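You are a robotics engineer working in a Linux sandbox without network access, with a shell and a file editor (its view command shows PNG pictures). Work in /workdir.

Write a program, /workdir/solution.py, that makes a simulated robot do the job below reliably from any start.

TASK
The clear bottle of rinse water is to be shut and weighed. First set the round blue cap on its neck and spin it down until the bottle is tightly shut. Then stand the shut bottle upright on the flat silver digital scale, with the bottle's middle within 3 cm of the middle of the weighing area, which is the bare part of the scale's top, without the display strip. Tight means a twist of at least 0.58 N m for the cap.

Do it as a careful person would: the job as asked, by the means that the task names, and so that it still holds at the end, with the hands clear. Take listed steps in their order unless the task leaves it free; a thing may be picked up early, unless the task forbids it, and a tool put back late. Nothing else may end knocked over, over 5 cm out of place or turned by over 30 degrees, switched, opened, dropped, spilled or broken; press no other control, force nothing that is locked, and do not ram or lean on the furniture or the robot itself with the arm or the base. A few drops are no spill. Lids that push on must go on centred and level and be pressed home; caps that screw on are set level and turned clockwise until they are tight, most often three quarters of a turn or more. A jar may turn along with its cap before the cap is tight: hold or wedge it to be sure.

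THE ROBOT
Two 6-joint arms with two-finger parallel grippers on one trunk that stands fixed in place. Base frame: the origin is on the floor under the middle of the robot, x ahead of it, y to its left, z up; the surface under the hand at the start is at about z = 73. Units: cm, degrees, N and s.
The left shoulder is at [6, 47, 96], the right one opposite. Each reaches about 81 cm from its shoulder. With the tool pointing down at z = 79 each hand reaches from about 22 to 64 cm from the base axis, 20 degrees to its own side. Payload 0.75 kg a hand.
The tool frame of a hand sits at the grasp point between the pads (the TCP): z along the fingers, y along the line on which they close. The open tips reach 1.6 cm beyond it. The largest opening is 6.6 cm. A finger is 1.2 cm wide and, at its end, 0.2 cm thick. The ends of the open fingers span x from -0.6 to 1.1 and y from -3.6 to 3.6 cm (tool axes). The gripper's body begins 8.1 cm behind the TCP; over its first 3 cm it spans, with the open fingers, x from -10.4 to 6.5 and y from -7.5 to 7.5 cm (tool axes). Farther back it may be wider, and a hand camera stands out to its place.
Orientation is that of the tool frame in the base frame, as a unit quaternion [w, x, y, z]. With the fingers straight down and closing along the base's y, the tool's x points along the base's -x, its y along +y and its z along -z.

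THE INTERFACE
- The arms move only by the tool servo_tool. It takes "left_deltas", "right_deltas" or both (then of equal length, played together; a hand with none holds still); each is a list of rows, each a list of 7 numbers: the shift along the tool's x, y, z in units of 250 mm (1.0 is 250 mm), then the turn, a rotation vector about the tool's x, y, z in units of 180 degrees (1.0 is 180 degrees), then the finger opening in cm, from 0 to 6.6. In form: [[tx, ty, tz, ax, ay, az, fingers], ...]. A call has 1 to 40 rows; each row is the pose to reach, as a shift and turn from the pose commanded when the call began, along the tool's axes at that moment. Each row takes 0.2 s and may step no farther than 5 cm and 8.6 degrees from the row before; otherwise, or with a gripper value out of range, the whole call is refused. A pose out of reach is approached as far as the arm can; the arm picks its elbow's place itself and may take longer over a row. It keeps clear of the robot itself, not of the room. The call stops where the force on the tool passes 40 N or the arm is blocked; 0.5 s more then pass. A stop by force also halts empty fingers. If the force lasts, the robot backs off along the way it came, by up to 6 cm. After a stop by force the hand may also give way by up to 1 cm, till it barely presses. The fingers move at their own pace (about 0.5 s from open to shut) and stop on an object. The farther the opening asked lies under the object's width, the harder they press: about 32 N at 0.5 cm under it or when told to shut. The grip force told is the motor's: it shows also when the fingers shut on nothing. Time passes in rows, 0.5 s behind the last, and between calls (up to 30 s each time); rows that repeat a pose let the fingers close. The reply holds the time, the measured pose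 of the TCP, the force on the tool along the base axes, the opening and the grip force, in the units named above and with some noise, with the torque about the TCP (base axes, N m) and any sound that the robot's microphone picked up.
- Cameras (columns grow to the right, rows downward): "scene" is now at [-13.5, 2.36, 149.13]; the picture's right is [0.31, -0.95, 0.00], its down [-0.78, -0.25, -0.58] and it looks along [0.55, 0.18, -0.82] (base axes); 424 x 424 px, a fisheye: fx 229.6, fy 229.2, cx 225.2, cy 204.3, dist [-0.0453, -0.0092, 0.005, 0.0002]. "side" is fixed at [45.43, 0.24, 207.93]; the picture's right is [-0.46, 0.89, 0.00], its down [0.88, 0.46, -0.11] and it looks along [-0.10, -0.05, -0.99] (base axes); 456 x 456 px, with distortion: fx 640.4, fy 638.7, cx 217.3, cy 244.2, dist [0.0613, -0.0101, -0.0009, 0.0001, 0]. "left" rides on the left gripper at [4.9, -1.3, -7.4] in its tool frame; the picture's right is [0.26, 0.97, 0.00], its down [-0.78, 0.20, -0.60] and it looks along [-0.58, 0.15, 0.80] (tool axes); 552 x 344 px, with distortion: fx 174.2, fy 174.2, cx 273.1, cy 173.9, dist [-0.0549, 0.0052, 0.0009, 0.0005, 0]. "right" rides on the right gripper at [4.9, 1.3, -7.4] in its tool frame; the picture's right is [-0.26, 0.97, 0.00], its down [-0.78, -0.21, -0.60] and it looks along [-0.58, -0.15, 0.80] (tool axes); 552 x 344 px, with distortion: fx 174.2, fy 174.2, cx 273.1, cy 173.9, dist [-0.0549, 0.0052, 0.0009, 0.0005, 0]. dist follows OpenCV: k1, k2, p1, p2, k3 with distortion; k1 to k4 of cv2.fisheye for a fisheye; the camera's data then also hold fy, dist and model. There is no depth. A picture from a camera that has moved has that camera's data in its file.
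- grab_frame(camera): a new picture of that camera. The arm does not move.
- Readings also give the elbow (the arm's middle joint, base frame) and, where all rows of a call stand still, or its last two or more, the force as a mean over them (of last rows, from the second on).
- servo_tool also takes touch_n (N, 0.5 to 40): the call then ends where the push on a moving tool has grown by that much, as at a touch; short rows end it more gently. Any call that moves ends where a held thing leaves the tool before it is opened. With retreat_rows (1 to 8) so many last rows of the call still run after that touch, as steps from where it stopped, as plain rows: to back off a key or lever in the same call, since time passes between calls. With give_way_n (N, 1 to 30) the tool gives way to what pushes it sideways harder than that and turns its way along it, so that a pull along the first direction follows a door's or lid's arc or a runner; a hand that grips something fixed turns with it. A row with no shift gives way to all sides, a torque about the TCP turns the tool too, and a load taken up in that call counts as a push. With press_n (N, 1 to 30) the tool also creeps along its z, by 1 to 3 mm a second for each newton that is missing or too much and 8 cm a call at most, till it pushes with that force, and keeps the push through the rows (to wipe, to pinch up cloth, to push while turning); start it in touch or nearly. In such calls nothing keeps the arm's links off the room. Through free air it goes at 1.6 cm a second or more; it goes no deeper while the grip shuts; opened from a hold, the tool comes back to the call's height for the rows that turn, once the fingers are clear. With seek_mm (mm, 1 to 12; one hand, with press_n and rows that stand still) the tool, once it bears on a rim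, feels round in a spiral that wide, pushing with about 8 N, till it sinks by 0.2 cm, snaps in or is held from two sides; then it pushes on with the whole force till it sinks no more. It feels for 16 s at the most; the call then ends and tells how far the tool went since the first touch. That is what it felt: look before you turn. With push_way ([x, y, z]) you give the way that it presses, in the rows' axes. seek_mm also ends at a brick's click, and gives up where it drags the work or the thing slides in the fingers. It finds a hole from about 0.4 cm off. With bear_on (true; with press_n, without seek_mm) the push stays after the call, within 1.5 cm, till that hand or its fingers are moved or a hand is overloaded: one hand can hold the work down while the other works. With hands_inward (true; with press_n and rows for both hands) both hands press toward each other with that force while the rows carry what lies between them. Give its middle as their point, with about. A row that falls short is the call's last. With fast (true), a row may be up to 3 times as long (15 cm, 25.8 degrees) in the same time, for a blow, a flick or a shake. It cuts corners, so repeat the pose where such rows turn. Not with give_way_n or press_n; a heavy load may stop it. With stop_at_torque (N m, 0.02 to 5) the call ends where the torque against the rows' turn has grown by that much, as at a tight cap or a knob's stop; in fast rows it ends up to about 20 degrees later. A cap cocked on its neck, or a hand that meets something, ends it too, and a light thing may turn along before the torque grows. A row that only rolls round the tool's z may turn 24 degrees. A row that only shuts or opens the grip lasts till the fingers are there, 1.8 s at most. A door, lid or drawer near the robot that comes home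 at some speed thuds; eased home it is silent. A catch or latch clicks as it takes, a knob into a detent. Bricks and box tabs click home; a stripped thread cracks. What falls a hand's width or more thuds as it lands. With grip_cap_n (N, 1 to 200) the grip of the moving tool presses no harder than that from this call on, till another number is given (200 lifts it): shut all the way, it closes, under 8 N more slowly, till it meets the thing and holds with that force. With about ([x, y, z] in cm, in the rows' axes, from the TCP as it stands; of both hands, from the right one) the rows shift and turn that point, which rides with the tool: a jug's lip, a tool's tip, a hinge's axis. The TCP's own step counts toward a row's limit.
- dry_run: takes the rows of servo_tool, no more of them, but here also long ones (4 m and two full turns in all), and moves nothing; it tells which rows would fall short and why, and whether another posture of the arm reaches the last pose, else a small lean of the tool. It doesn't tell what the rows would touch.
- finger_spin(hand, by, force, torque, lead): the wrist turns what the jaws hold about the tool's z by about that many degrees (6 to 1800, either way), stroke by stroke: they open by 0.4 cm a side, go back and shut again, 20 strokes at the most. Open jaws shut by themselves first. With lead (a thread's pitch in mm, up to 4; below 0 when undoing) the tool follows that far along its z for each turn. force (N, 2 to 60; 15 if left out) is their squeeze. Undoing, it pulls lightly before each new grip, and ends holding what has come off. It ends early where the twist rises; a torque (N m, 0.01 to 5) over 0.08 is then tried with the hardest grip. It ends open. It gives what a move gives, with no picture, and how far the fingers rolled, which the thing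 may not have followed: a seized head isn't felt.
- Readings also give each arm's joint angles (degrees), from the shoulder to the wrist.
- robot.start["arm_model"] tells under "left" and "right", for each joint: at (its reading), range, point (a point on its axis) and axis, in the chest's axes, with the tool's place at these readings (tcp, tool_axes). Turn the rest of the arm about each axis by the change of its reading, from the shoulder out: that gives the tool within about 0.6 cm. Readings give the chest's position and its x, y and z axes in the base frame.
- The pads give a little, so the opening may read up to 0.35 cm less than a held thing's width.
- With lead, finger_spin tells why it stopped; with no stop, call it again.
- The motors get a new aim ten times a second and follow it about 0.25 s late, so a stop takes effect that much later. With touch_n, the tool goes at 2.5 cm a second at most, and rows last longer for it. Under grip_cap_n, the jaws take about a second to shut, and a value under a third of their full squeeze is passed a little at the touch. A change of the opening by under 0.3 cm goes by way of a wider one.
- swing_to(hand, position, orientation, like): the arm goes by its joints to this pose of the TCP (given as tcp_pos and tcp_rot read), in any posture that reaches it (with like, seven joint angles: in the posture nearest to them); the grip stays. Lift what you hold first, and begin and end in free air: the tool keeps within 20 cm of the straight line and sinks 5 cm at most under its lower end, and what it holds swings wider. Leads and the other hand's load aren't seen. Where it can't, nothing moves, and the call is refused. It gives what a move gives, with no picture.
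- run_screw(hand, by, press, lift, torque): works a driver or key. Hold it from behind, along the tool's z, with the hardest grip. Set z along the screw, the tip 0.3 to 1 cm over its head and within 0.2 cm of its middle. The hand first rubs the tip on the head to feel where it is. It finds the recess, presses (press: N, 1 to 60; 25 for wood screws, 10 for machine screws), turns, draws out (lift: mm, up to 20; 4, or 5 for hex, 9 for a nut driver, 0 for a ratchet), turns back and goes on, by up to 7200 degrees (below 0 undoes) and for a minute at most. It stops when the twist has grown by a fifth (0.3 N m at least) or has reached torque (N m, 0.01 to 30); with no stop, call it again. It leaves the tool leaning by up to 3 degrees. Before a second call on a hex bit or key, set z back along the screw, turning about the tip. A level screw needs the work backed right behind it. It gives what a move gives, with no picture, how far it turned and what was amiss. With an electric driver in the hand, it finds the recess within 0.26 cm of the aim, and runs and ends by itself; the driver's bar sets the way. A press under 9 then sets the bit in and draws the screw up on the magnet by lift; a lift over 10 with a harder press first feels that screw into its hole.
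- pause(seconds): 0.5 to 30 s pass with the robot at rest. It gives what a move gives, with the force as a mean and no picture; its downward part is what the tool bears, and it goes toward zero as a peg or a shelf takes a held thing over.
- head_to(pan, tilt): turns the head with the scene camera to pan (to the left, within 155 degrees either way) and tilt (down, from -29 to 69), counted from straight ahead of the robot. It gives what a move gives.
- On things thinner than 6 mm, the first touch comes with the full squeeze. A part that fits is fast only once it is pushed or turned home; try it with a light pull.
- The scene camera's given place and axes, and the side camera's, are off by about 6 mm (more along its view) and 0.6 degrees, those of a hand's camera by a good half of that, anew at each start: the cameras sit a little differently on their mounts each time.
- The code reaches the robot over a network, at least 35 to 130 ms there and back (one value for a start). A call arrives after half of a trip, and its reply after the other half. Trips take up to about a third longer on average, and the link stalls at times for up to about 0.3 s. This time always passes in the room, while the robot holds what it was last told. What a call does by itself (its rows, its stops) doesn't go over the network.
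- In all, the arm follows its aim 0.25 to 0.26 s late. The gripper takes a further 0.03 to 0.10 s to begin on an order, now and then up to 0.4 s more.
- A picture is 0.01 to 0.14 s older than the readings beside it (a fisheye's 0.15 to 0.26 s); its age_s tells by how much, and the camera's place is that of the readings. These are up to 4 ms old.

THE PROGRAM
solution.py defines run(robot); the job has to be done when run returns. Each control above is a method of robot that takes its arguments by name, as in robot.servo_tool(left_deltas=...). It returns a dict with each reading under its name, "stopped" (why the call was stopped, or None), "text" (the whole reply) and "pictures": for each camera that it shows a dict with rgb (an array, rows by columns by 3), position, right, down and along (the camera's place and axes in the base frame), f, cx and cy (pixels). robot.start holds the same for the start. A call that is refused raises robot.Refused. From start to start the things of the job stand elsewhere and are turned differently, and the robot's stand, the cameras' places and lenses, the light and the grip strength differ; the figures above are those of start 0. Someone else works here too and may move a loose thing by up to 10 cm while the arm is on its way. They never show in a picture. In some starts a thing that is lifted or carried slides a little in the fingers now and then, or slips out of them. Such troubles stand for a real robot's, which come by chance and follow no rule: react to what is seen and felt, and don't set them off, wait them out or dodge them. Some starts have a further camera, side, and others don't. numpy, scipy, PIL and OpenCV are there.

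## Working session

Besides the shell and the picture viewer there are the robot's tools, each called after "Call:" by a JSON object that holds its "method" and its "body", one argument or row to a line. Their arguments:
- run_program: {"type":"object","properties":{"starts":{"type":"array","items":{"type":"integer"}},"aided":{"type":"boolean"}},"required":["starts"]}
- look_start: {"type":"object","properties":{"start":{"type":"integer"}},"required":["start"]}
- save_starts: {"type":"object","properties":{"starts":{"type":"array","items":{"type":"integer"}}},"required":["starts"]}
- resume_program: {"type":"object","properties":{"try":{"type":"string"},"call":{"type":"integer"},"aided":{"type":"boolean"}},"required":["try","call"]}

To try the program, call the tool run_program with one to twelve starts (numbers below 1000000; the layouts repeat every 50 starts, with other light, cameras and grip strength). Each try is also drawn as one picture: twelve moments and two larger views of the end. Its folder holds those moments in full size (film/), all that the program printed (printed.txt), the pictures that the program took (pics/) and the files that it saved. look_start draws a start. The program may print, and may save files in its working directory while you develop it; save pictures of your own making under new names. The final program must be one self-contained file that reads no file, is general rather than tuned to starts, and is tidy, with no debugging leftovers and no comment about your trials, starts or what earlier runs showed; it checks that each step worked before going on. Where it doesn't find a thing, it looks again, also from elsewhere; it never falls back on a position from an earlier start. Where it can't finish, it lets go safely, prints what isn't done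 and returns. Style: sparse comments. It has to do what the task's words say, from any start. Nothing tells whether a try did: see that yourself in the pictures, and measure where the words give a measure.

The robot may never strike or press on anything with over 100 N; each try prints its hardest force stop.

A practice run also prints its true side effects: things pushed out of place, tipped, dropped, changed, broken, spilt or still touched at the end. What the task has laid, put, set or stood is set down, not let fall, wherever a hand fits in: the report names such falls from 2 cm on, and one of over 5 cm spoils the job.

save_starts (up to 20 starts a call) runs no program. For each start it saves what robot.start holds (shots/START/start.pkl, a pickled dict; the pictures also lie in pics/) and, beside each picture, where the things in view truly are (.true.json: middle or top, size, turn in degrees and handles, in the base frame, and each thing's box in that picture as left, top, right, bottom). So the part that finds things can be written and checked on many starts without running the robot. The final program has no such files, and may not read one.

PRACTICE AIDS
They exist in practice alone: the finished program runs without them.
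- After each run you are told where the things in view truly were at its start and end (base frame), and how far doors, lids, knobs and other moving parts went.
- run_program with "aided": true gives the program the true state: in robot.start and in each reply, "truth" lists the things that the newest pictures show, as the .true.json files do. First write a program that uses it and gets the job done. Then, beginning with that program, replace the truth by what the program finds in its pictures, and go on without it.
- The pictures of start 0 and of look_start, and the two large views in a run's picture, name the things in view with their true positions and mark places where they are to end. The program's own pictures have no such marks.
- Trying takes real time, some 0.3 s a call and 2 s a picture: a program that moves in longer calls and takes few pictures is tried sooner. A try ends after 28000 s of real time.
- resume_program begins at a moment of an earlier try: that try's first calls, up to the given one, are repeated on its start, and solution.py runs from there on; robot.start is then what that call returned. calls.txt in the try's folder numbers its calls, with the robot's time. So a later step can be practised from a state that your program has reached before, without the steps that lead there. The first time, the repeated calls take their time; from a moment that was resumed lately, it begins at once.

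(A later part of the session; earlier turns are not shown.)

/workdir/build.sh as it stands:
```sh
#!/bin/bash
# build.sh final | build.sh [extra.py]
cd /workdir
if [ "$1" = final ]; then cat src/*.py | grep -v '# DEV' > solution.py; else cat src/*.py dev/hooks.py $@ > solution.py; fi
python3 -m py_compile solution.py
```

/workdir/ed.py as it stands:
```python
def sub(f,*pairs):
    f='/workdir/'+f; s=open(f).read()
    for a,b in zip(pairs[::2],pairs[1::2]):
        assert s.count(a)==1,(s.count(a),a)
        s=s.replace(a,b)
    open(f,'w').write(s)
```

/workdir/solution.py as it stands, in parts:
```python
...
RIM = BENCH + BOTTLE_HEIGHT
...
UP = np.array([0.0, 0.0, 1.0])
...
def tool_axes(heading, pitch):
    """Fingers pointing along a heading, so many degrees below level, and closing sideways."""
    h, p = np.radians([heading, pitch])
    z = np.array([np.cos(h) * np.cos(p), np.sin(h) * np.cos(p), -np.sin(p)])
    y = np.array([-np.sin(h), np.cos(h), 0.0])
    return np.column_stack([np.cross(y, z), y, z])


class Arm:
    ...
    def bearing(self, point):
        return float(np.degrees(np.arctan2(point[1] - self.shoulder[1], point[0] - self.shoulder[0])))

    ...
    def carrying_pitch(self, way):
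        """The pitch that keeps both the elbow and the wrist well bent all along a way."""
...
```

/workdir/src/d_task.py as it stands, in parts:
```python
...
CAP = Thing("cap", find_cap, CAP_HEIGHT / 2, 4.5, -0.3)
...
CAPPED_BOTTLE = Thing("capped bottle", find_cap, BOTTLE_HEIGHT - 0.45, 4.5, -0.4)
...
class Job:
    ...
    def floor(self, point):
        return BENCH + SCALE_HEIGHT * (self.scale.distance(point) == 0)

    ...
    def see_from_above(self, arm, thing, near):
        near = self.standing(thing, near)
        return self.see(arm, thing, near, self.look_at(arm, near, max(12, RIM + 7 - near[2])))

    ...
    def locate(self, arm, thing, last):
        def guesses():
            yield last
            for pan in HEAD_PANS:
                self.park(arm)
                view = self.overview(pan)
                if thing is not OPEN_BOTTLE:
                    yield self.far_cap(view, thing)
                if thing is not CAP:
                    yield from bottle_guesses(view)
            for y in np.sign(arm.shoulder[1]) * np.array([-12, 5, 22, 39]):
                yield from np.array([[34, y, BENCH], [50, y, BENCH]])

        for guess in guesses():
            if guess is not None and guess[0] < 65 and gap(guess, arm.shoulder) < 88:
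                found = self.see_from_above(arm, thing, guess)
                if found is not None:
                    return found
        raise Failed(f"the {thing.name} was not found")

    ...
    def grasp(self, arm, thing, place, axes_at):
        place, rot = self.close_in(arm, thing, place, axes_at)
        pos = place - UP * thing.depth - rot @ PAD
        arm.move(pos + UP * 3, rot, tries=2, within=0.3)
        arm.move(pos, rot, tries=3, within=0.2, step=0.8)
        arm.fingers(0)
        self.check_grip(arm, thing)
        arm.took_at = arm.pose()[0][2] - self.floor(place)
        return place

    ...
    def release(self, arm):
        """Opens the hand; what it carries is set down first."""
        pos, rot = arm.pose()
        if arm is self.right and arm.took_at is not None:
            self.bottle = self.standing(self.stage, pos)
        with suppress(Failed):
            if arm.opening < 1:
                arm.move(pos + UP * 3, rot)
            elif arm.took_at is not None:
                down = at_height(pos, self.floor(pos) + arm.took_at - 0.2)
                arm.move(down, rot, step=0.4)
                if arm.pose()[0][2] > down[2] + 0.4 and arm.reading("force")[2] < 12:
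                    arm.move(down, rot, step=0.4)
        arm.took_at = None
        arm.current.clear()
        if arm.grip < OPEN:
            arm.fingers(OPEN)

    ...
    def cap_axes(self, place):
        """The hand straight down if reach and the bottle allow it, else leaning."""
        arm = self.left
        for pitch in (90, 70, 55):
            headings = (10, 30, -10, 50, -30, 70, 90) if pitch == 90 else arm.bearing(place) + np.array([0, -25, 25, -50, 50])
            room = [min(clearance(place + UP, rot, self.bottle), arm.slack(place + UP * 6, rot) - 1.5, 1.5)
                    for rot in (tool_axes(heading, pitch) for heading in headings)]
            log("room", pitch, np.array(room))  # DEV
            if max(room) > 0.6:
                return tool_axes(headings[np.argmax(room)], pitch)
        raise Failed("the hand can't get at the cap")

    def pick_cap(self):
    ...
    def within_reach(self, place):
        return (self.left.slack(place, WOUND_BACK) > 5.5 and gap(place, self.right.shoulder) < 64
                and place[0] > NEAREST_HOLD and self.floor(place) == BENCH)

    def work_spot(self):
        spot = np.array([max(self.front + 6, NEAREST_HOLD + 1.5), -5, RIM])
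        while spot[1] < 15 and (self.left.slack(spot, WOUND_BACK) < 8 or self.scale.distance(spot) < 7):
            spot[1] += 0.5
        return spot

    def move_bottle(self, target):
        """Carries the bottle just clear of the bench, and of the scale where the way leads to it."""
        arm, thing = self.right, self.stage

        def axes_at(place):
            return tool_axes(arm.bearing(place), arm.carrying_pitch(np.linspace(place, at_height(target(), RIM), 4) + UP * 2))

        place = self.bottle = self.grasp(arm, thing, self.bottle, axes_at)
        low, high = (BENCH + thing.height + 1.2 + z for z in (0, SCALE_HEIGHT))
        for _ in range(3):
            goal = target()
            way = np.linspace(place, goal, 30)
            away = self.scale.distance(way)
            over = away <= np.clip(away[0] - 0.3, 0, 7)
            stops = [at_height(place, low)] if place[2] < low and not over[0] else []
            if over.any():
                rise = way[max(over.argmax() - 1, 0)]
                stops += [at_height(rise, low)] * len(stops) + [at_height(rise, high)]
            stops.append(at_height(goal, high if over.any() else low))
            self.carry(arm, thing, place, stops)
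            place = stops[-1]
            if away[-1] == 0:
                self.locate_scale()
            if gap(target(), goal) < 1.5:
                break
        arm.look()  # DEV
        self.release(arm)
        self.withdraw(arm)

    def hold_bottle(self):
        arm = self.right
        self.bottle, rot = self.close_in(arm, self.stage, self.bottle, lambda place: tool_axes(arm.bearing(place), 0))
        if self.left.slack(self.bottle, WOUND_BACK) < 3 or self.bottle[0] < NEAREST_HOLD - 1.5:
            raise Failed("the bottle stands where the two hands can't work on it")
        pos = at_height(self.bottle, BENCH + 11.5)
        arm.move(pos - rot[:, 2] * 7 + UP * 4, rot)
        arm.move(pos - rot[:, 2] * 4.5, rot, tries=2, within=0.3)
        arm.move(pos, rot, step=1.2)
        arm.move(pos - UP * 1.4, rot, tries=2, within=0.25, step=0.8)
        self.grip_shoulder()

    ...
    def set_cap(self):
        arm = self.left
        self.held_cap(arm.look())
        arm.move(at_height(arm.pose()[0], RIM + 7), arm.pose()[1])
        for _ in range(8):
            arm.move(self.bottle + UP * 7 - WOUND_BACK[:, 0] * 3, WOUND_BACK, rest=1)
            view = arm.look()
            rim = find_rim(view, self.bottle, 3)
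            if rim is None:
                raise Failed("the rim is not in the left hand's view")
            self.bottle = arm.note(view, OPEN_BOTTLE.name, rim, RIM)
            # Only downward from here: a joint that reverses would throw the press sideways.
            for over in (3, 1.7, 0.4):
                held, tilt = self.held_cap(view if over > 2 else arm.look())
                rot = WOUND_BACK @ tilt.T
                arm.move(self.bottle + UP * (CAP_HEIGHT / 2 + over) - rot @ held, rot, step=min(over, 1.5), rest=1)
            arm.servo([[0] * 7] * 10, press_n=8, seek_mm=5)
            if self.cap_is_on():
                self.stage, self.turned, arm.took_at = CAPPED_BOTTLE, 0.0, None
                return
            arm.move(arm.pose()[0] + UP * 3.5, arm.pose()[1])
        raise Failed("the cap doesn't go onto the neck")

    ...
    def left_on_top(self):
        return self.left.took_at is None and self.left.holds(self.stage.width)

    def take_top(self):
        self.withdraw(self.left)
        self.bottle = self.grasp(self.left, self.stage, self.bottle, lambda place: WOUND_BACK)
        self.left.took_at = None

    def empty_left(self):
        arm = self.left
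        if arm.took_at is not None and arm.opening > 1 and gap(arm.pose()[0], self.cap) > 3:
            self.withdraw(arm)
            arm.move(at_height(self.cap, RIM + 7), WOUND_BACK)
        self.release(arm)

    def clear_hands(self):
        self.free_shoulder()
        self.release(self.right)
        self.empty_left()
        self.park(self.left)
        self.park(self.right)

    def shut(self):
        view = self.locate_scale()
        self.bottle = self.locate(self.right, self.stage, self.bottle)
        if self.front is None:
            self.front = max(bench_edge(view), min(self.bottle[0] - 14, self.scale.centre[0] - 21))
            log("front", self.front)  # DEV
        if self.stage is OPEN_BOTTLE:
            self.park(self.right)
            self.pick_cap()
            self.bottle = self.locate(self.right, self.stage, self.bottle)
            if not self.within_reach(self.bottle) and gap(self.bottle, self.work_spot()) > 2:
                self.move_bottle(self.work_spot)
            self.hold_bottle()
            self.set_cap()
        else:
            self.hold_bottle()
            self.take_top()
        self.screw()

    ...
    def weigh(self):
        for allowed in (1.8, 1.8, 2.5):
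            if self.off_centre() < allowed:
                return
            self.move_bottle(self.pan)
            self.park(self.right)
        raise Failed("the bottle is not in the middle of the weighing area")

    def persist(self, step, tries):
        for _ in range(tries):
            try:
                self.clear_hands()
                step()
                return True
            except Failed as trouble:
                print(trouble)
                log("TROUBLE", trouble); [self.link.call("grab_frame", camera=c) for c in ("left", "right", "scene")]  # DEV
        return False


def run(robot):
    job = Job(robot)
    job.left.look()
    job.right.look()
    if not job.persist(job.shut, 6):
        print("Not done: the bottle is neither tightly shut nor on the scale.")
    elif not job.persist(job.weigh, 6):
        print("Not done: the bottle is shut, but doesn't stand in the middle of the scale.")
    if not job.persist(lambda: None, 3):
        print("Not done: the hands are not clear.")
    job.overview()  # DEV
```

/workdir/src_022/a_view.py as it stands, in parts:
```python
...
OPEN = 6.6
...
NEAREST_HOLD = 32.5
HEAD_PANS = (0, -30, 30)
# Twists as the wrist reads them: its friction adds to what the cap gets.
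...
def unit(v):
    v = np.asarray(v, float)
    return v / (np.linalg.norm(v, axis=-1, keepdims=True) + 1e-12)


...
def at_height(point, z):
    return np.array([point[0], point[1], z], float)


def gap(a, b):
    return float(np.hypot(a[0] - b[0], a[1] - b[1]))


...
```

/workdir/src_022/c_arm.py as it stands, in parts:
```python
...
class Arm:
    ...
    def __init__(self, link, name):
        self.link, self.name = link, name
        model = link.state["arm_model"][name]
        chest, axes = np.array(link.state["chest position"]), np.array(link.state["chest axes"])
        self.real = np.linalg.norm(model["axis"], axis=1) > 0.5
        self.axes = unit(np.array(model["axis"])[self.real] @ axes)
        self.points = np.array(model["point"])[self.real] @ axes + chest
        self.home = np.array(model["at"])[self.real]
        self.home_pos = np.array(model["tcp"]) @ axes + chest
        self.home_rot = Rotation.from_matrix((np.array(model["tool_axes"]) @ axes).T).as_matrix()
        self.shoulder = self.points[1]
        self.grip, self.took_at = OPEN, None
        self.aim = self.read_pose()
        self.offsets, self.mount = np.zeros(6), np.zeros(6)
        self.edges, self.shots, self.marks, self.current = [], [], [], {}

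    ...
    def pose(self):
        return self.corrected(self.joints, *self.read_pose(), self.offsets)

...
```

```bash
cd /workdir && python3 - <<'E'
from ed import sub
sub('src/a_view.py','''HEAD_PANS =''','''# Any farther from its shoulder, an arm drags the bottle instead of lifting it.
LIFT_REACH = 66.5
HEAD_PANS =''')
sub('src/c_arm.py','self.grip, self.took_at = OPEN, None','self.grip, self.load, self.took_at = OPEN, None, 0.0')
sub('src/d_task.py',
'''            yield last
''','''            if last is not None:
                yield from (last, last + unit(arm.shoulder - last) * 10)
''',
'''        for guess in guesses():
            if guess is not None and guess[0] < 65 and gap(guess, arm.shoulder) < 88:
                found = self.see_from_above(arm, thing, guess)
                if found is not None:
                    return found
''','''        tried = []
        for guess in guesses():
            if guess is None:
                continue
            # The hand stays short of what stands behind the scale.
            guess = np.array([min(guess[0], self.scale.centre[0] + 14), *guess[1:]])
            if gap(guess, arm.shoulder) < 88 and all(gap(guess, other) > 3 for other in tried):
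                tried.append(guess)
                found = self.see_from_above(arm, thing, guess)
                if found is not None:
                    return found
''',
'''        arm.took_at = arm.pose()[0][2] - self.floor(place)
''','''        arm.load, arm.took_at = thing, arm.pose()[0][2] - self.floor(place)
''',
'''        if arm is self.right and arm.took_at is not None:
''','''        if arm.load is self.stage:
''',
'''            elif arm.took_at is not None:
''','''            elif arm.load:
''',
'''        arm.took_at = None
        arm.current''','''        arm.load = None
        arm.current''',
'''    def move_bottle(self, target):
''','''    def move_bottle(self, arm, target):
''',
'''        arm, thing = self.right, self.stage
''','''        thing = self.stage
''',
'''            stops = [at_height(place, low)] if''','''            inward = unit(arm.shoulder - place) * max(gap(place, arm.shoulder) - LIFT_REACH, 0)
            stops = [at_height(place + inward, low)] if''',
'''    def hold_bottle(self):
''','''    def bring_bottle(self):
        """Gets the open bottle to where both hands can work on it; the left hand ends with the cap."""
        self.bottle = self.locate(self.right, self.stage, self.bottle)
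        if self.within_reach(self.bottle) or gap(self.bottle, self.work_spot()) < 2:
            return
        if gap(self.bottle, self.right.shoulder) < max(gap(self.bottle, self.left.shoulder), LIFT_REACH):
            self.move_bottle(self.right, self.work_spot)
        else:
            self.clear_hands()
            self.bottle = self.locate(self.left, self.stage, self.bottle)
            self.move_bottle(self.left, self.work_spot)
            self.pick_cap()

    def hold_bottle(self):
''',
'''self.stage, self.turned, arm.took_at = CAPPED_BOTTLE''','''self.stage, self.turned, arm.load = CAPPED_BOTTLE''',
'''self.left.took_at is None and''','''self.left.load is None and''',
'''        self.left.took_at = None
''','''        self.left.load = None
''',
'''if arm.took_at is not None and arm.opening > 1''','''if arm.load is CAP and arm.opening > 1''',
'''            self.bottle = self.locate(self.right, self.stage, self.bottle)
            if not self.within_reach(self.bottle) and gap(self.bottle, self.work_spot()) > 2:
                self.move_bottle(self.work_spot)
''','''            self.bring_bottle()
''',
'self.move_bottle(self.pan)','self.move_bottle(self.right, self.pan)',
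'job.persist(job.shut, 6)','job.persist(job.shut, 8)')
E
grep -n took_at src/*.py; ./build.sh
```

```text
src/c_arm.py:75:        self.grip, self.load, self.took_at = OPEN, None, 0.0
src/d_task.py:141:        arm.load, arm.took_at = thing, arm.pose()[0][2] - self.floor(place)
src/d_task.py:167:            arm.took_at += slid
src/d_task.py:179:                down = at_height(pos, self.floor(pos) + arm.took_at - 0.2)
```

Call:
{"method": "run_program", "body": {
  "starts": [1572,1885,858,2024,2137,2225],
  "aided": true
}}

```text
start 1572: the program ran to its end; ended at 272 s after 162 calls; force stops 0; side effects: none; picture: runs/025_start1572/film.png
truly, at the start (base frame, cm): lab bottle middle [53.2, 7.3, 79.8], turned -13.0 degrees; digital scale pan top [56.1, -16.0, 74.8], turned -90.0 degrees; cap middle [44.0, 18.0, 74.3], turned -90.0 degrees; digital scale tare button middle [45.7, -21.5, 74.9], slid to -0.0 (shut 0.0, open 0.2); digital scale middle [54.3, -16.0, 73.9], turned -90.0 degrees; glass tube middle [80.3, 15.2, 101.0], turned -90.0 degrees; hex key middle [70.8, 15.0, 73.2], turned -70.0 degrees; glass tube middle [80.3, 12.4, 101.0], turned -90.0 degrees; lint-free wipe middle [67.5, 33.7, 73.1], its own corners [[60.2, 41.6, 73.1], [59.8, 26.8, 73.2], [74.5, 26.1, 73.1], [74.9, 40.8, 73.1]], 100% lying open; glass tube middle [80.3, 9.5, 101.0], turned -90.0 degrees; glass tube middle [71.8, 1.4, 78.8], turned -90.0 degrees; glass tube middle [71.8, -5.8, 78.8], turned -90.0 degrees; glass tube middle [80.3, 6.7, 101.0], turned -90.0 degrees
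truly, at the end (base frame, cm): lab bottle middle [55.5, -16.5, 81.6], turned -45.0 degrees; digital scale pan top [56.1, -16.0, 74.8], turned -90.0 degrees; digital scale tare button middle [45.7, -21.5, 74.9], slid to -0.0 (shut 0.0, open 0.2); cap middle [55.5, -16.5, 87.7], turned -104.0 degrees; reset button middle [65.0, -50.0, 79.8], slid to -0.0 (shut 0.0, open 0.4); digital scale middle [54.3, -16.0, 73.9], turned -90.0 degrees; feed button middle [65.0, -56.0, 79.8], slid to -0.0 (shut 0.0, open 0.4); lint-free wipe middle [67.5, 33.7, 73.1], its own corners [[60.2, 41.6, 73.1], [59.8, 26.8, 73.2], [74.5, 26.1, 73.1], [74.9, 40.8, 73.1]], 100% lying open; pipette comb middle [65.0, 59.0, 81.5], turned -90.0 degrees; main switch middle [73.2, -50.5, 80.4], turned to 90.0 degrees (shut 0.0, open 90.0); reject pot middle [73.3, -30.0, 77.3], turned -90.0 degrees; glass tube middle [80.5, -27.0, 95.5], turned -90.0 degrees; glass tube middle [80.5, -24.2, 95.5], turned -90.0 degrees; glass tube middle [80.5, -21.4, 95.5], turned -90.0 degrees
truly, parts that move: digital scale tare button slides from 0 (shut) to 2 (open) mm: -0 at the start, -0 to -0 on the way, -0 at the end; reset button slides from 0 (shut) to 4 (open) mm: -0 at the start, -0 to -0 on the way, -0 at the end; feed button slides from 0 (shut) to 4 (open) mm: -0 at the start, -0 to -0 on the way, -0 at the end; swap button slides from 0 (shut) to 4 (open) mm: -0 at the start, -0 to -0 on the way, -0 at the end; main switch turns from 0 (shut) to 90 (open) degrees: 90 at the start, 90 to 90 on the way, 90 at the end; middle left machine door turns from 0 (shut) to 100 (open) degrees: 0 at the start, 0 to 0 on the way, 0 at the end; far left machine door turns from 0 (shut) to 100 (open) degrees: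 0 at the start, 0 to 0 on the way, 0 at the end

start 1885: the program ran to its end; ended at 283 s after 170 calls; force stops 0; side effects: none; picture: runs/025_start1885/film.png
truly, at the start (base frame, cm): lab bottle middle [48.3, 12.2, 79.8], turned 130.0 degrees; digital scale pan top [44.3, -21.2, 74.8], turned -90.0 degrees; cap middle [39.0, 18.0, 74.3], turned -90.0 degrees; digital scale tare button middle [33.9, -26.7, 74.9], slid to -0.0 (shut 0.0, open 0.2); digital scale middle [42.5, -21.2, 73.9], turned -90.0 degrees; glass tube middle [60.0, -3.8, 78.8], turned -90.0 degrees; glass tube middle [75.3, 15.2, 101.0], turned -90.0 degrees; glass tube middle [60.0, -11.0, 78.8], turned -90.0 degrees; glass tube middle [75.3, 12.4, 101.0], turned -90.0 degrees; glass tube middle [75.3, 9.5, 101.0], turned -90.0 degrees; hex key middle [59.0, 9.8, 73.2], turned -70.0 degrees; glass tube middle [75.3, 6.7, 101.0], turned -90.0 degrees
truly, at the end (base frame, cm): lab bottle middle [44.3, -20.9, 81.6], turned 85.0 degrees; digital scale pan top [44.3, -21.2, 74.8], turned -90.0 degrees; cap middle [44.3, -20.9, 87.7], turned -112.0 degrees; digital scale tare button middle [33.9, -26.7, 74.9], slid to -0.0 (shut 0.0, open 0.2); digital scale middle [42.5, -21.2, 73.9], turned -90.0 degrees; reject pot middle [61.5, -35.2, 77.3], turned -90.0 degrees; lint-free wipe middle [62.5, 33.7, 73.1], its own corners [[55.2, 41.6, 73.1], [54.8, 26.9, 73.2], [69.5, 26.1, 73.1], [69.9, 40.8, 73.1]], 100% lying open; pipette comb middle [60.0, 59.0, 81.5], turned -90.0 degrees; glass tube middle [60.0, -11.0, 78.8], turned -90.0 degrees; swap button middle [60.0, -62.0, 79.8], slid to -0.0 (shut 0.0, open 0.4); glass tube middle [75.5, -27.0, 95.5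], turned -90.0 degrees; glass tube middle [75.5, -24.2, 95.5], turned -90.0 degrees; blue tube stand middle [60.0, -11.2, 75.5], turned -90.0 degrees; glass tube middle [75.5, -21.3, 95.5], turned -90.0 degrees; glass tube middle [75.5, -18.5, 95.5], turned -90.0 degrees; glass tube middle [78.6, -27.0, 95.5], turned -90.0 degrees
truly, parts that move: digital scale tare button slides from 0 (shut) to 2 (open) mm: -0 at the start, -0 to -0 on the way, -0 at the end; main switch turns from 0 (shut) to 90 (open) degrees: 90 at the start, 90 to 90 on the way, 90 at the end; middle left machine door turns from 0 (shut) to 100 (open) degrees: 0 at the start, 0 to 0 on the way, 0 at the end; far left machine door turns from 0 (shut) to 100 (open) degrees: 0 at the start, 0 to 0 on the way, 0 at the end; reset button slides from 0 (shut) to 4 (open) mm: -0 at the start, -0 to -0 on the way, -0 at the end; feed button slides from 0 (shut) to 4 (open) mm: -0 at the start, -0 to -0 on the way, -0 at the end; swap button slides from 0 (shut) to 4 (open) mm: -0 at the start, -0 to -0 on the way, -0 at the end

start 858: the program ran to its end; ended at 419 s after 249 calls; force stops 0; side effects: none; picture: runs/025_start858/film.png
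truly, at the start (base frame, cm): lab bottle middle [54.2, 3.4, 79.8], turned 169.0 degrees; digital scale pan top [51.4, -26.0, 74.8], turned -90.0 degrees; cap middle [39.0, 8.0, 74.3], turned -90.0 degrees; digital scale tare button middle [41.0, -31.5, 74.9], slid to -0.0 (shut 0.0, open 0.2); digital scale middle [49.6, -26.0, 73.9], turned -90.0 degrees; glass tube middle [75.3, 5.2, 101.0], turned -90.0 degrees; glass tube middle [75.3, 2.4, 101.0], turned -90.0 degrees; lint-free wipe middle [62.5, 23.7, 73.1], its own corners [[55.2, 31.6, 73.1], [54.8, 16.8, 73.2], [69.5, 16.1, 73.1], [69.9, 30.8, 73.1]], 100% lying open; glass tube middle [75.3, -0.5, 101.0], turned -90.0 degrees
truly, at the end (base frame, cm): lab bottle middle [51.1, -26.1, 81.6], turned 121.0 degrees; digital scale pan top [51.4, -26.0, 74.8], turned -90.0 degrees; cap middle [51.1, -26.1, 87.7], turned -114.0 degrees; digital scale tare button middle [41.0, -31.5, 74.9], slid to -0.0 (shut 0.0, open 0.2); digital scale middle [49.6, -26.0, 73.9], turned -90.0 degrees; pipette comb middle [60.0, 49.0, 81.5], turned -90.0 degrees; reject pot middle [68.5, -40.0, 77.3], turned -90.0 degrees; glass tube middle [75.5, -37.0, 95.5], turned -90.0 degrees; glass tube middle [75.5, -34.2, 95.5], turned -90.0 degrees; lint-free wipe middle [62.5, 23.7, 73.1], its own corners [[55.2, 31.6, 73.1], [54.8, 16.8, 73.2], [69.5, 16.1, 73.1], [69.9, 30.8, 73.1]], 100% lying open; glass tube middle [75.5, -31.4, 95.5], turned -90.0 degrees; glass tube middle [75.5, -28.5, 95.5], turned -90.0 degrees; glass tube middle [75.5, -25.7, 95.5], turned -90.0 degrees; glass tube middle [67.1, -15.8, 78.8], turned -90.0 degrees; glass tube middle [75.5, -22.8, 95.5], turned -90.0 degrees; glass tube middle [78.6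, -34.2, 95.5], turned -90.0 degrees
truly, parts that move: digital scale tare button slides from 0 (shut) to 2 (open) mm: -0 at the start, -0 to -0 on the way, -0 at the end; middle left machine door turns from 0 (shut) to 100 (open) degrees: 0 at the start, 0 to 0 on the way, 0 at the end; far left machine door turns from 0 (shut) to 100 (open) degrees: 0 at the start, 0 to 0 on the way, 0 at the end; reset button slides from 0 (shut) to 4 (open) mm: -0 at the start, -0 to -0 on the way, -0 at the end; main switch turns from 0 (shut) to 90 (open) degrees: 90 at the start, 90 to 90 on the way, 90 at the end
the left arm stopped in row 4 (left hand): the held thing left the tool; the commanded pose is now the measured one
the left arm stopped in row 3 (left hand): the held thing left the tool; the commanded pose is now the measured one

start 2024: the program ran to its end; ended at 287 s after 178 calls; force stops 0; side effects: none; picture: runs/025_start2024/film.png
truly, at the start (base frame, cm): lab bottle middle [48.7, 7.4, 79.8], turned -13.0 degrees; digital scale pan top [45.8, -16.0, 74.8], turned -90.0 degrees; digital scale tare button middle [35.4, -21.5, 74.9], slid to -0.0 (shut 0.0, open 0.2); digital scale middle [44.0, -16.0, 73.9], turned -90.0 degrees; cap middle [34.0, 18.0, 74.3], turned -90.0 degrees; glass tube middle [61.5, -5.8, 78.8], turned -90.0 degrees; glass tube middle [61.5, 1.4, 78.8], turned -90.0 degrees; blue tube stand middle [61.5, -6.0, 75.5], turned -90.0 degrees; glass tube middle [70.5, -10.0, 95.5], turned -90.0 degrees; glass tube middle [70.5, -12.8, 95.5], turned -90.0 degrees; glass tube middle [70.5, -15.7, 95.5], turned -90.0 degrees; glass tube middle [70.5, -18.5, 95.5], turned -90.0 degrees; glass tube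 middle [70.3, -1.8, 101.0], turned -90.0 degrees; glass tube middle [70.3, 15.2, 101.0], turned -90.0 degrees; glass tube middle [70.3, 12.4, 101.0], turned -90.0 degrees; glass tube middle [70.5, -21.4, 95.5], turned -90.0 degrees
truly, at the end (base frame, cm): lab bottle middle [45.2, -16.1, 81.6], turned -46.0 degrees; digital scale pan top [45.8, -16.0, 74.8], turned -90.0 degrees; cap middle [45.2, -16.1, 87.7], turned 124.0 degrees; digital scale tare button middle [35.4, -21.5, 74.9], slid to -0.0 (shut 0.0, open 0.2); digital scale middle [44.0, -16.0, 73.9], turned -90.0 degrees; feed button middle [55.0, -56.0, 79.8], slid to -0.0 (shut 0.0, open 0.4); lint-free wipe middle [57.5, 33.7, 73.1], its own corners [[50.2, 41.6, 73.1], [49.8, 26.8, 73.2], [64.5, 26.1, 73.1], [64.9, 40.8, 73.1]], 100% lying open; pipette comb middle [55.0, 59.0, 81.5], turned -90.0 degrees; reject pot middle [63.0, -30.0, 77.3], turned -90.0 degrees; glass tube middle [70.5, -27.0, 95.5], turned -90.0 degrees; glass tube middle [70.5, -24.2, 95.5], turned -90.0 degrees; swap button middle [55.0, -62.0, 79.8], slid to -0.0 (shut 0.0, open 0.4); glass tube middle [70.5, -21.4, 95.5], turned -90.0 degrees; glass tube middle [73.5, -27.0, 95.5], turned -90.0 degrees; glass tube middle [70.5, -18.5, 95.5], turned -90.0 degrees; glass tube middle [73.6, -24.2, 95.5], turned -90.0 degrees
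truly, parts that move: digital scale tare button slides from 0 (shut) to 2 (open) mm: -0 at the start, -0 to -0 on the way, -0 at the end; main switch turns from 0 (shut) to 90 (open) degrees: 90 at the start, 90 to 90 on the way, 90 at the end; middle left machine door turns from 0 (shut) to 100 (open) degrees: 0 at the start, 0 to 0 on the way, 0 at the end; far left machine door turns from 0 (shut) to 100 (open) degrees: 0 at the start, 0 to 0 on the way, 0 at the end; reset button slides from 0 (shut) to 4 (open) mm: -0 at the start, -0 to -0 on the way, -0 at the end; feed button slides from 0 (shut) to 4 (open) mm: -0 at the start, -0 to -0 on the way, -0 at the end; swap button slides from 0 (shut) to 4 (open) mm: -0 at the start, -0 to -0 on the way, -0 at the end

start 2137: the program ran to its end; ended at 280 s after 178 calls; force stops 0; side effects: none; picture: runs/025_start2137/film.png
truly, at the start (base frame, cm): lab bottle middle [49.8, 14.6, 79.8], turned 180.0 degrees; digital scale pan top [51.3, -16.0, 74.8], turned -90.0 degrees; cap middle [39.0, 18.0, 74.3], turned -90.0 degrees; digital scale tare button middle [40.9, -21.5, 74.9], slid to -0.0 (shut 0.0, open 0.2); digital scale middle [49.5, -16.0, 73.9], turned -90.0 degrees; glass tube middle [75.3, 15.2, 101.0], turned -90.0 degrees; glass tube middle [75.3, 12.4, 101.0], turned -90.0 degrees; glass tube middle [75.3, 9.5, 101.0], turned -90.0 degrees
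truly, at the end (base frame, cm): lab bottle middle [50.9, -16.5, 81.6], turned 135.0 degrees; digital scale pan top [51.3, -16.0, 74.8], turned -90.0 degrees; cap middle [50.9, -16.5, 87.7], turned -102.0 degrees; digital scale tare button middle [40.9, -21.5, 74.9], slid to -0.0 (shut 0.0, open 0.2); digital scale middle [49.5, -16.0, 73.9], turned -90.0 degrees; lint-free wipe middle [62.5, 33.7, 73.1], its own corners [[55.2, 41.6, 73.1], [54.8, 26.8, 73.2], [69.5, 26.1, 73.1], [69.9, 40.8, 73.1]], 100% lying open; pipette comb middle [60.0, 59.0, 81.5], turned -90.0 degrees; reject pot middle [68.5, -30.0, 77.3], turned -90.0 degrees; swap button middle [60.0, -62.0, 79.8], slid to -0.0 (shut 0.0, open 0.4); glass tube middle [75.5, -27.0, 95.5], turned -90.0 degrees; glass tube middle [75.5, -24.2, 95.5], turned -90.0 degrees; glass tube middle [75.5, -21.4, 95.5], turned -90.0 degrees; glass tube middle [78.5, -27.0, 95.5], turned -90.0 degrees; glass tube middle [75.5, -18.5, 95.5], turned -90.0 degrees; glass tube middle [78.6, -24.2, 95.5], turned -90.0 degrees; lift switch middle [60.0, -69.0, 80.5], turned to 0.0 degrees (shut 0.0, open 60.0)
truly, parts that move: digital scale tare button slides from 0 (shut) to 2 (open) mm: -0 at the start, -0 to -0 on the way, -0 at the end; feed button slides from 0 (shut) to 4 (open) mm: -0 at the start, -0 to -0 on the way, -0 at the end; middle left machine door turns from 0 (shut) to 100 (open) degrees: 0 at the start, 0 to 0 on the way, 0 at the end; far left machine door turns from 0 (shut) to 100 (open) degrees: 0 at the start, 0 to 0 on the way, 0 at the end; reset button slides from 0 (shut) to 4 (open) mm: -0 at the start, -0 to -0 on the way, -0 at the end; main switch turns from 0 (shut) to 90 (open) degrees: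 90 at the start, 90 to 90 on the way, 90 at the end; swap button slides from 0 (shut) to 4 (open) mm: -0 at the start, -0 to -0 on the way, -0 at the end; lift switch turns from 0 (shut) to 60 (open) degrees: 0 at the start, 0 to 0 on the way, 0 at the end

start 2225: the program ran to its end; ended at 290 s after 172 calls; force stops 0; side effects: none; picture: runs/025_start2225/film.png
truly, at the start (base frame, cm): lab bottle middle [52.8, 2.1, 79.8], turned 56.0 degrees; digital scale pan top [46.6, -26.0, 74.8], turned -90.0 degrees; digital scale middle [44.8, -26.0, 73.9], turned -90.0 degrees; digital scale tare button middle [36.2, -31.5, 74.9], slid to -0.0 (shut 0.0, open 0.2); glass tube middle [62.3, -15.8, 78.8], turned -90.0 degrees; glass tube middle [62.3, -8.6, 78.8], turned -90.0 degrees; cap middle [39.0, 8.0, 74.3], turned -90.0 degrees; blue tube stand middle [62.3, -16.0, 75.5], turned -90.0 degrees; glass tube middle [75.3, -11.8, 101.0], turned -90.0 degrees; glass tube middle [75.5, -20.0, 95.5], turned -90.0 degrees; glass tube middle [75.5, -22.8, 95.5], turned -90.0 degrees; glass tube middle [75.3, -9.0, 101.0], turned -90.0 degrees; glass tube middle [75.5, -25.7, 95.5], turned -90.0 degrees; glass tube middle [75.5, -28.5, 95.5], turned -90.0 degrees; glass tube middle [75.3, -6.1, 101.0], turned -90.0 degrees; glass tube middle [75.5, -31.3, 95.5], turned -90.0 degrees
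truly, at the end (base frame, cm): lab bottle middle [46.2, -26.0, 81.6], turned 15.0 degrees; digital scale pan top [46.6, -26.0, 74.8], turned -90.0 degrees; cap middle [46.2, -26.0, 87.7], turned -108.0 degrees; digital scale tare button middle [36.2, -31.5, 74.9], slid to -0.0 (shut 0.0, open 0.2); digital scale middle [44.8, -26.0, 73.9], turned -90.0 degrees; pipette comb middle [60.0, 49.0, 81.5], turned -90.0 degrees; reject pot middle [63.8, -40.0, 77.3], turned -90.0 degrees; glass tube middle [62.3, -15.8, 78.8], turned -90.0 degrees; reset button middle [60.0, -60.0, 79.8], slid to -0.0 (shut 0.0, open 0.4); lint-free wipe middle [62.5, 23.7, 73.1], its own corners [[55.2, 31.6, 73.1], [54.8, 16.9, 73.2], [69.5, 16.1, 73.1], [69.9, 30.8, 73.1]], 100% lying open; glass tube middle [75.5, -37.0, 95.5], turned -90.0 degrees; glass tube middle [75.5, -34.2, 95.5], turned -90.0 degrees; glass tube middle [75.5, -31.3, 95.5], turned -90.0 degrees; glass tube middle [75.5, -28.5, 95.5], turned -90.0 degrees; blue tube stand middle [62.3, -16.0, 75.5], turned -90.0 degrees; glass tube middle [75.5, -25.7, 95.5], turned -90.0 degrees
truly, parts that move: digital scale tare button slides from 0 (shut) to 2 (open) mm: -0 at the start, -0 to -0 on the way, -0 at the end; middle left machine door turns from 0 (shut) to 100 (open) degrees: 0 at the start, 0 to 0 on the way, 0 at the end; far left machine door turns from 0 (shut) to 100 (open) degrees: 0 at the start, 0 to 0 on the way, 0 at the end; reset button slides from 0 (shut) to 4 (open) mm: -0 at the start, -0 to -0 on the way, -0 at the end
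```

```bash
cd /workdir && python3 rep.py 025 | sed 's/slid -[0-9. ]*;//g'; python3 dev/t22.py 025 0 | grep open; grep -B7 'left the tool' runs/025_start858/log.txt | sed 's/  */ /g' | cut -c1-170; grep -c margins runs/025_start858/log.txt; grep -A14 margins runs/025_start2024/log.txt | grep ' pic ' | head
```

```text
== 025_start858 SLIP#42; 
   !!  #42 t73.6 l [53.13 3.2 89.39] j6 -1.9 F [ the left arm stopped in row 4 (left hand): the held thing left the tool; the commanded pose is now the ['T[39.5, 29.9, 74.3] y-65.0 t0 T[54.4, 3.4, 79.8] y170.0 t0']
   ; SLIP#82; 
   !!  #82 t136.1 l [54.63 3.15 88.67] j6 -1.2 F the left arm stopped in row 3 (left hand): the held thing left the tool; the commanded pose is now the ['T[39.3, 29.8, 74.3] y-64.0 t0 T[54.2, 3.4, 79.8] y170.0 t0']
   ; hold 6.55 32.1; on 86.51; 431.1 [0. 0.59 0.75 0.83 0.82 0.78 0.99 0.99] rw 6.53 off centre [-0.62 0.03 12.9] [0.07 -0.39 12.9]
== 025_start1572 hold 6.57 29.4; on 86.47; 430.8 [0. 0.6 0.71 0.86 0.97 1.09] rw 6.57; SWING#157 off centre [-1.69 0.72 12.9] [0.38 -0.53 12.9]
== 025_start1885 hold 6.56 29.2; on 86.41; 431.8 [0. 0.58 0.71 0.8 0.91 0.85 0.83 0.68 0.81 0.95 0.93] rw 6.52 off centre [0.69 -0.61 12.9] [0.26 0.18 12.9]
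== 025_start2024 hold 6.58 27.7; tilt -11.09; on 87.1; 559.0 [0. 0.58 0.66 0.79 0.89 1.01] rw 6.55 off centre [-1.29 0.02 12.9] [-0.51 -0.32 12.9]
== 025_start2137 hold 6.57 32.7; on 86.43; 427.2 [0. 0.59 0.64 0.78 0.82 0.95 1.08] rw 6.55 off centre [-1.37 0.07 12.9] [0.21 -0.46 12.9]
== 025_start2225 hold 6.55 32.0; on 86.41; 429.4 [0. 0.6 0.63 0.69 0.81 0.89 0.98] rw 6.55 off centre [-0.78 0.32 12.9] [0.24 -0.14 12.9]
54.9 l other 76 open 025_start2137 p70 F25 [0.4 1.3 1.3 0.4 0. ]
55.3 l other 72 open 025_start1885 p70 F26 [0.3 0.9 1.  0.1]
58.0 l other 69 open 025_start2024 p65 F27 [0.6 1.4 1.5 0. ]
61.3 l other 72 open 025_start1572 p55 F22 [0.1 0.8 1.7 0.1]
64.5 l other 67 open 025_start2225 p20 F26 [ 0.4  1.1  1.8  1.9  1.5 -0.1]
64.8 l other 70 open 025_start858 p20 F27 [ 0.   1.2  1.9  1.9  1.3 -0.1]
65.0 l other 70 open 025_start858 p20 F27 [0.4 1.2 3.1] now the measured one
65.3 l other 70 open 025_start858 p20 F21 [0.  2.2 2.4] now the measured one
 #37 t67.1 l [54.15 3.71 85.78] j6 0.1 F [-12.8, 11.3, 6.9] Mz 0.01 w 6.55 0.0 | 6.6 -0.03 -2.1 
 #38 t69.0 l [54.23 3.53 86.14] j6 -1.2 F [-3.7, 2.8, -2.4] Mz 0.03 w 6.55 0.1 | 6.6 -0.04 -2.9 
move left [54.27 3.63 86.29] err [-0.04 -0.1 -0.14] [-0.01 -0.17 -0.1 ] slack 14.35
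 #39 t70.0 l [54.27 3.45 86.31] j6 -0.9 F [-0.6, 2.0, -0.3] Mz -0.02 w 3.7 32.6 | 6.6 0.0 -2.9 
 #40 t71.3 l [54.23 3.51 86.74] j6 -0.2 F [13.8, -12.9, -16.7] Mz 0.09 w 3.7 32.9 | 6.6 -0.04 -0.9 
 #41 t72.2 l [54.4 3.58 87.52] j6 -1.4 F [17.7, -13.9, -15.4] Mz -0.02 w 3.7 32.9 | 6.6 -0.01 -2.5 
move left [54.27 3.45 87.51] err [0.13 0.13 0.02] [0.13 0.19 0.34] slack 14.36
 #42 t73.6 l [53.13 3.2 89.39] j6 -1.9 F [-13.1, 11.6, 4.5] Mz 0.05 w 0.0 25.7 | 6.6 0.03 2.4 stopped in row 4 (left hand): the held thing left the tool; the commanded po
TROUBLE the left arm stopped in row 4 (left hand): the held thing left the tool; the commanded pose is now the measured one
--
move left [54.38 3.53 89.29] err [0.1 0.13 0.01] [-0.04 -0.39 0.16] slack 14.3
 #78 t130.7 l [54.5 3.41 86.3 ] j6 -1.4 F [-11.9, 12.0, 6.8] Mz -0.04 w 6.6 0.0 | 6.6 -0.01 -2.8 
move left [54.38 3.53 86.29] err [ 0.12 -0.12 0.01] [-0.22 -0.23 0.13] slack 14.21
 #79 t132.3 l [54.48 3.31 86.32] j6 -0.8 F [-11.1, 11.4, 6.2] Mz -0.06 w 3.7 33.2 | 6.6 -0.01 -2.7 
 #80 t134.0 l [54.42 3.37 86.34] j6 -1.2 F [11.8, -8.9, -14.6] Mz -0.04 w 3.7 33.0 | 6.6 -0.05 -3.1 
excess [ 0. -1.18 0.18 0. 0.15 0.01]
 #81 t134.9 l [54.63 3.24 88.51] j6 -1.6 F [7.9, -6.6, -8.3] Mz -0.07 w 2.8 0.0 | 6.6 -0.03 -2.7 
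 #82 t136.1 l [54.63 3.15 88.67] j6 -1.2 F [2.6, -1.6, 0.9] Mz -0.08 w 0.0 26.0 | 6.6 0.01 1.6 stopped in row 3 (left hand): the held thing left the tool; the commanded p
TROUBLE the left arm stopped in row 3 (left hand): the held thing left the tool; the commanded pose is now the measured one
4
#34 pic left T[36.1, 30.0, 74.3] y-75.0 t0 T[48.7, 7.4, 79.8] y-13.0 t0
#152 pic right T[35.0, 4.6, 85.9] y147.0 t0 T[35.0, 4.6, 79.8] y-24.0 t0
```

View /workdir/runs/025_start858/film.png

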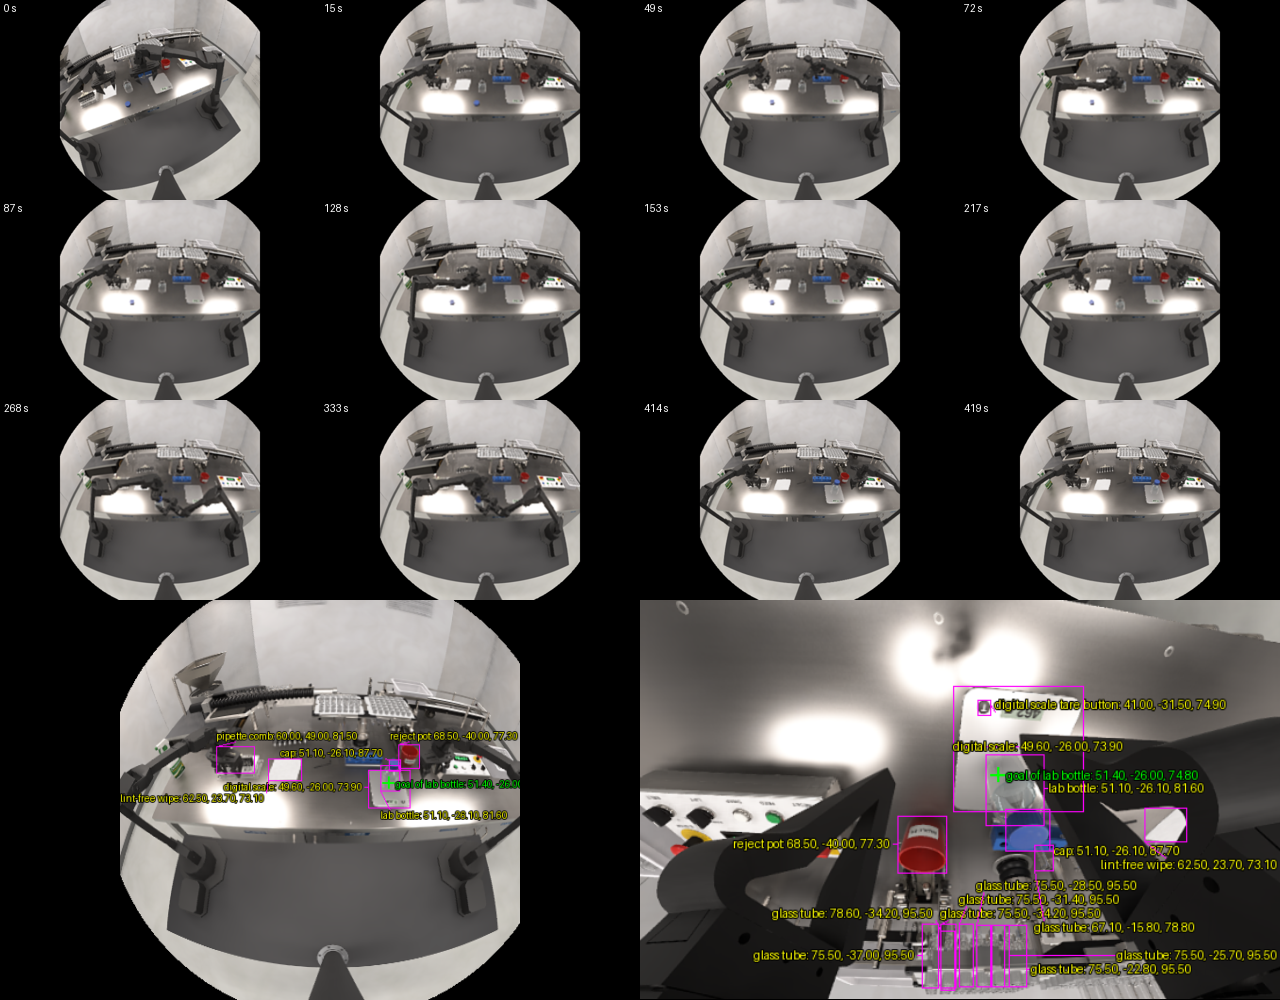

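```bash
cd /workdir && python3 - <<'E'
from ed import sub
sub('src/d_task.py',
'''            except Failed as trouble:
                print(trouble)
''','''            except (Failed, ValueError, cv2.error) as trouble:
                print(f"Setback: {trouble}")
''',
'''            headings = (10, 30, -10, 50, -30, 70, 90) if pitch == 90 else arm.bearing(place) + np.array([0, -25, 25, -50, 50])
''','''            leaning = arm.bearing(place) + np.array([0, -25, 25, -50, 50])
            headings = (10, 30, -10, 50, -30, 70, 90) if pitch == 90 else leaning
''')
import glob
fs=sorted(glob.glob('src/*.py'))
for f in fs:
    s=open(f).read().strip('\n')+('\n' if f==fs[-1] else '\n\n\n'); open(f,'w').write(s)
E
./build.sh final; wc -l solution.py; awk 'length>120{print FILENAME":"NR": "length}' solution.py; grep -nE '\blog\(|truth|dbg|record\(|DEV|open\(|pickle' solution.py | grep -v np.log; python3 -m pyflakes solution.py 2>&1 | head; python3 -m pycodestyle --max-line-length=120 solution.py 2>&1 | head
python3 - <<'E'
import ast,re,collections
s=open('/workdir/solution.py').read(); t=ast.parse(s)
names=set()
for n in ast.walk(t):
    if isinstance(n,(ast.FunctionDef,ast.ClassDef)): names.add(n.name)
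    if isinstance(n,ast.Name) and isinstance(n.ctx,ast.Store): names.add(n.id)
    if isinstance(n,ast.Attribute) and isinstance(n.ctx,ast.Store): names.add(n.attr)
    if isinstance(n,ast.alias): names.add(n.asname or n.name)
    if isinstance(n,ast.arg): names.add(n.arg)
print('used once:',[n for n in names if len(re.findall(r'\b'+n+r'\b',s))<2])
for f in ast.walk(t):
    if isinstance(f,ast.FunctionDef):
        st={n.id for n in ast.walk(f) if isinstance(n,ast.Name) and isinstance(n.ctx,ast.Store)}|{a.arg for a in f.args.args}
        ld={n.id for n in ast.walk(f) if isinstance(n,ast.Name) and isinstance(n.ctx,ast.Load)}
        if st-ld-{'_','self'}: print(f.name,st-ld-{'_'})
E
grep -n '#' solution.py; cp -r src src_025
```

```text
1158 solution.py
solution.py:926: 126
python3.13: No module named pyflakes
python3.13: No module named pycodestyle
used once: ['run']
17:# Any nearer, a level hand would meet the robot's own platform.
19:# Any farther from its shoulder, an arm drags the bottle instead of lifting it.
22:# Twists as the wrist reads them: its friction adds to what the cap gets.
29:# The inner and the outer straight edge of a finger, in tool axes, y counted from its pad.
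591:            # Near full stretch, friction alone can read as a force over the limit; a slower pace lessens it.
700:# The height is that of the rim or of the cap's middle; the width is what the fingers close on.
794:            # The hand stays short of what stands behind the scale.
1027:            # Only downward from here: a joint that reverses would throw the press sideways.
1062:                # A cap that binds this early sits askew.
```

```bash
cd /workdir && python3 - <<'E'
from ed import sub
sub('src/d_task.py',
'''            return tool_axes(arm.bearing(place), arm.carrying_pitch(np.linspace(place, at_height(target(), RIM), 4) + UP * 2))
''','''            route = np.linspace(place, at_height(target(), RIM), 4) + UP * 2
            return tool_axes(arm.bearing(place), arm.carrying_pitch(route))
''')
E
./build.sh final; tail -45 solution.py; md5sum solution.py
```

```text
            self.take_top()
        self.screw()

    def pan(self):
        """The middle of the weighing area as the right hand's camera would place it."""
        return self.scale.pan + self.camera_shift

    def off_centre(self):
        """How far the upright bottle stands from the middle of the weighing area."""
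        view = self.locate_scale()
        seen = self.far_cap(view, self.stage)
        self.bottle = self.locate(self.right, self.stage, self.bottle if seen is None else seen)
        if seen is not None and gap(seen, self.bottle) < 2.5:
            self.camera_shift = at_height(self.bottle - seen, 0)
        return gap(self.bottle, self.pan())

    def weigh(self):
        for allowed in (1.8, 1.8, 2.5):
            if self.off_centre() < allowed:
                return
            self.move_bottle(self.right, self.pan)
            self.park(self.right)
        raise Failed("the bottle is not in the middle of the weighing area")

    def persist(self, step, tries):
        for _ in range(tries):
            try:
                self.clear_hands()
                step()
                return True
            except (Failed, ValueError, cv2.error) as trouble:
                print(f"Setback: {trouble}")
        return False


def run(robot):
    job = Job(robot)
    job.left.look()
    job.right.look()
    if not job.persist(job.shut, 8):
        print("Not done: the bottle is neither tightly shut nor on the scale.")
    elif not job.persist(job.weigh, 6):
        print("Not done: the bottle is shut, but doesn't stand in the middle of the scale.")
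    if not job.persist(lambda: None, 3):
        print("Not done: the hands are not clear.")
a2fce5d64d244f9ded62b4c617a746a4  solution.py
```

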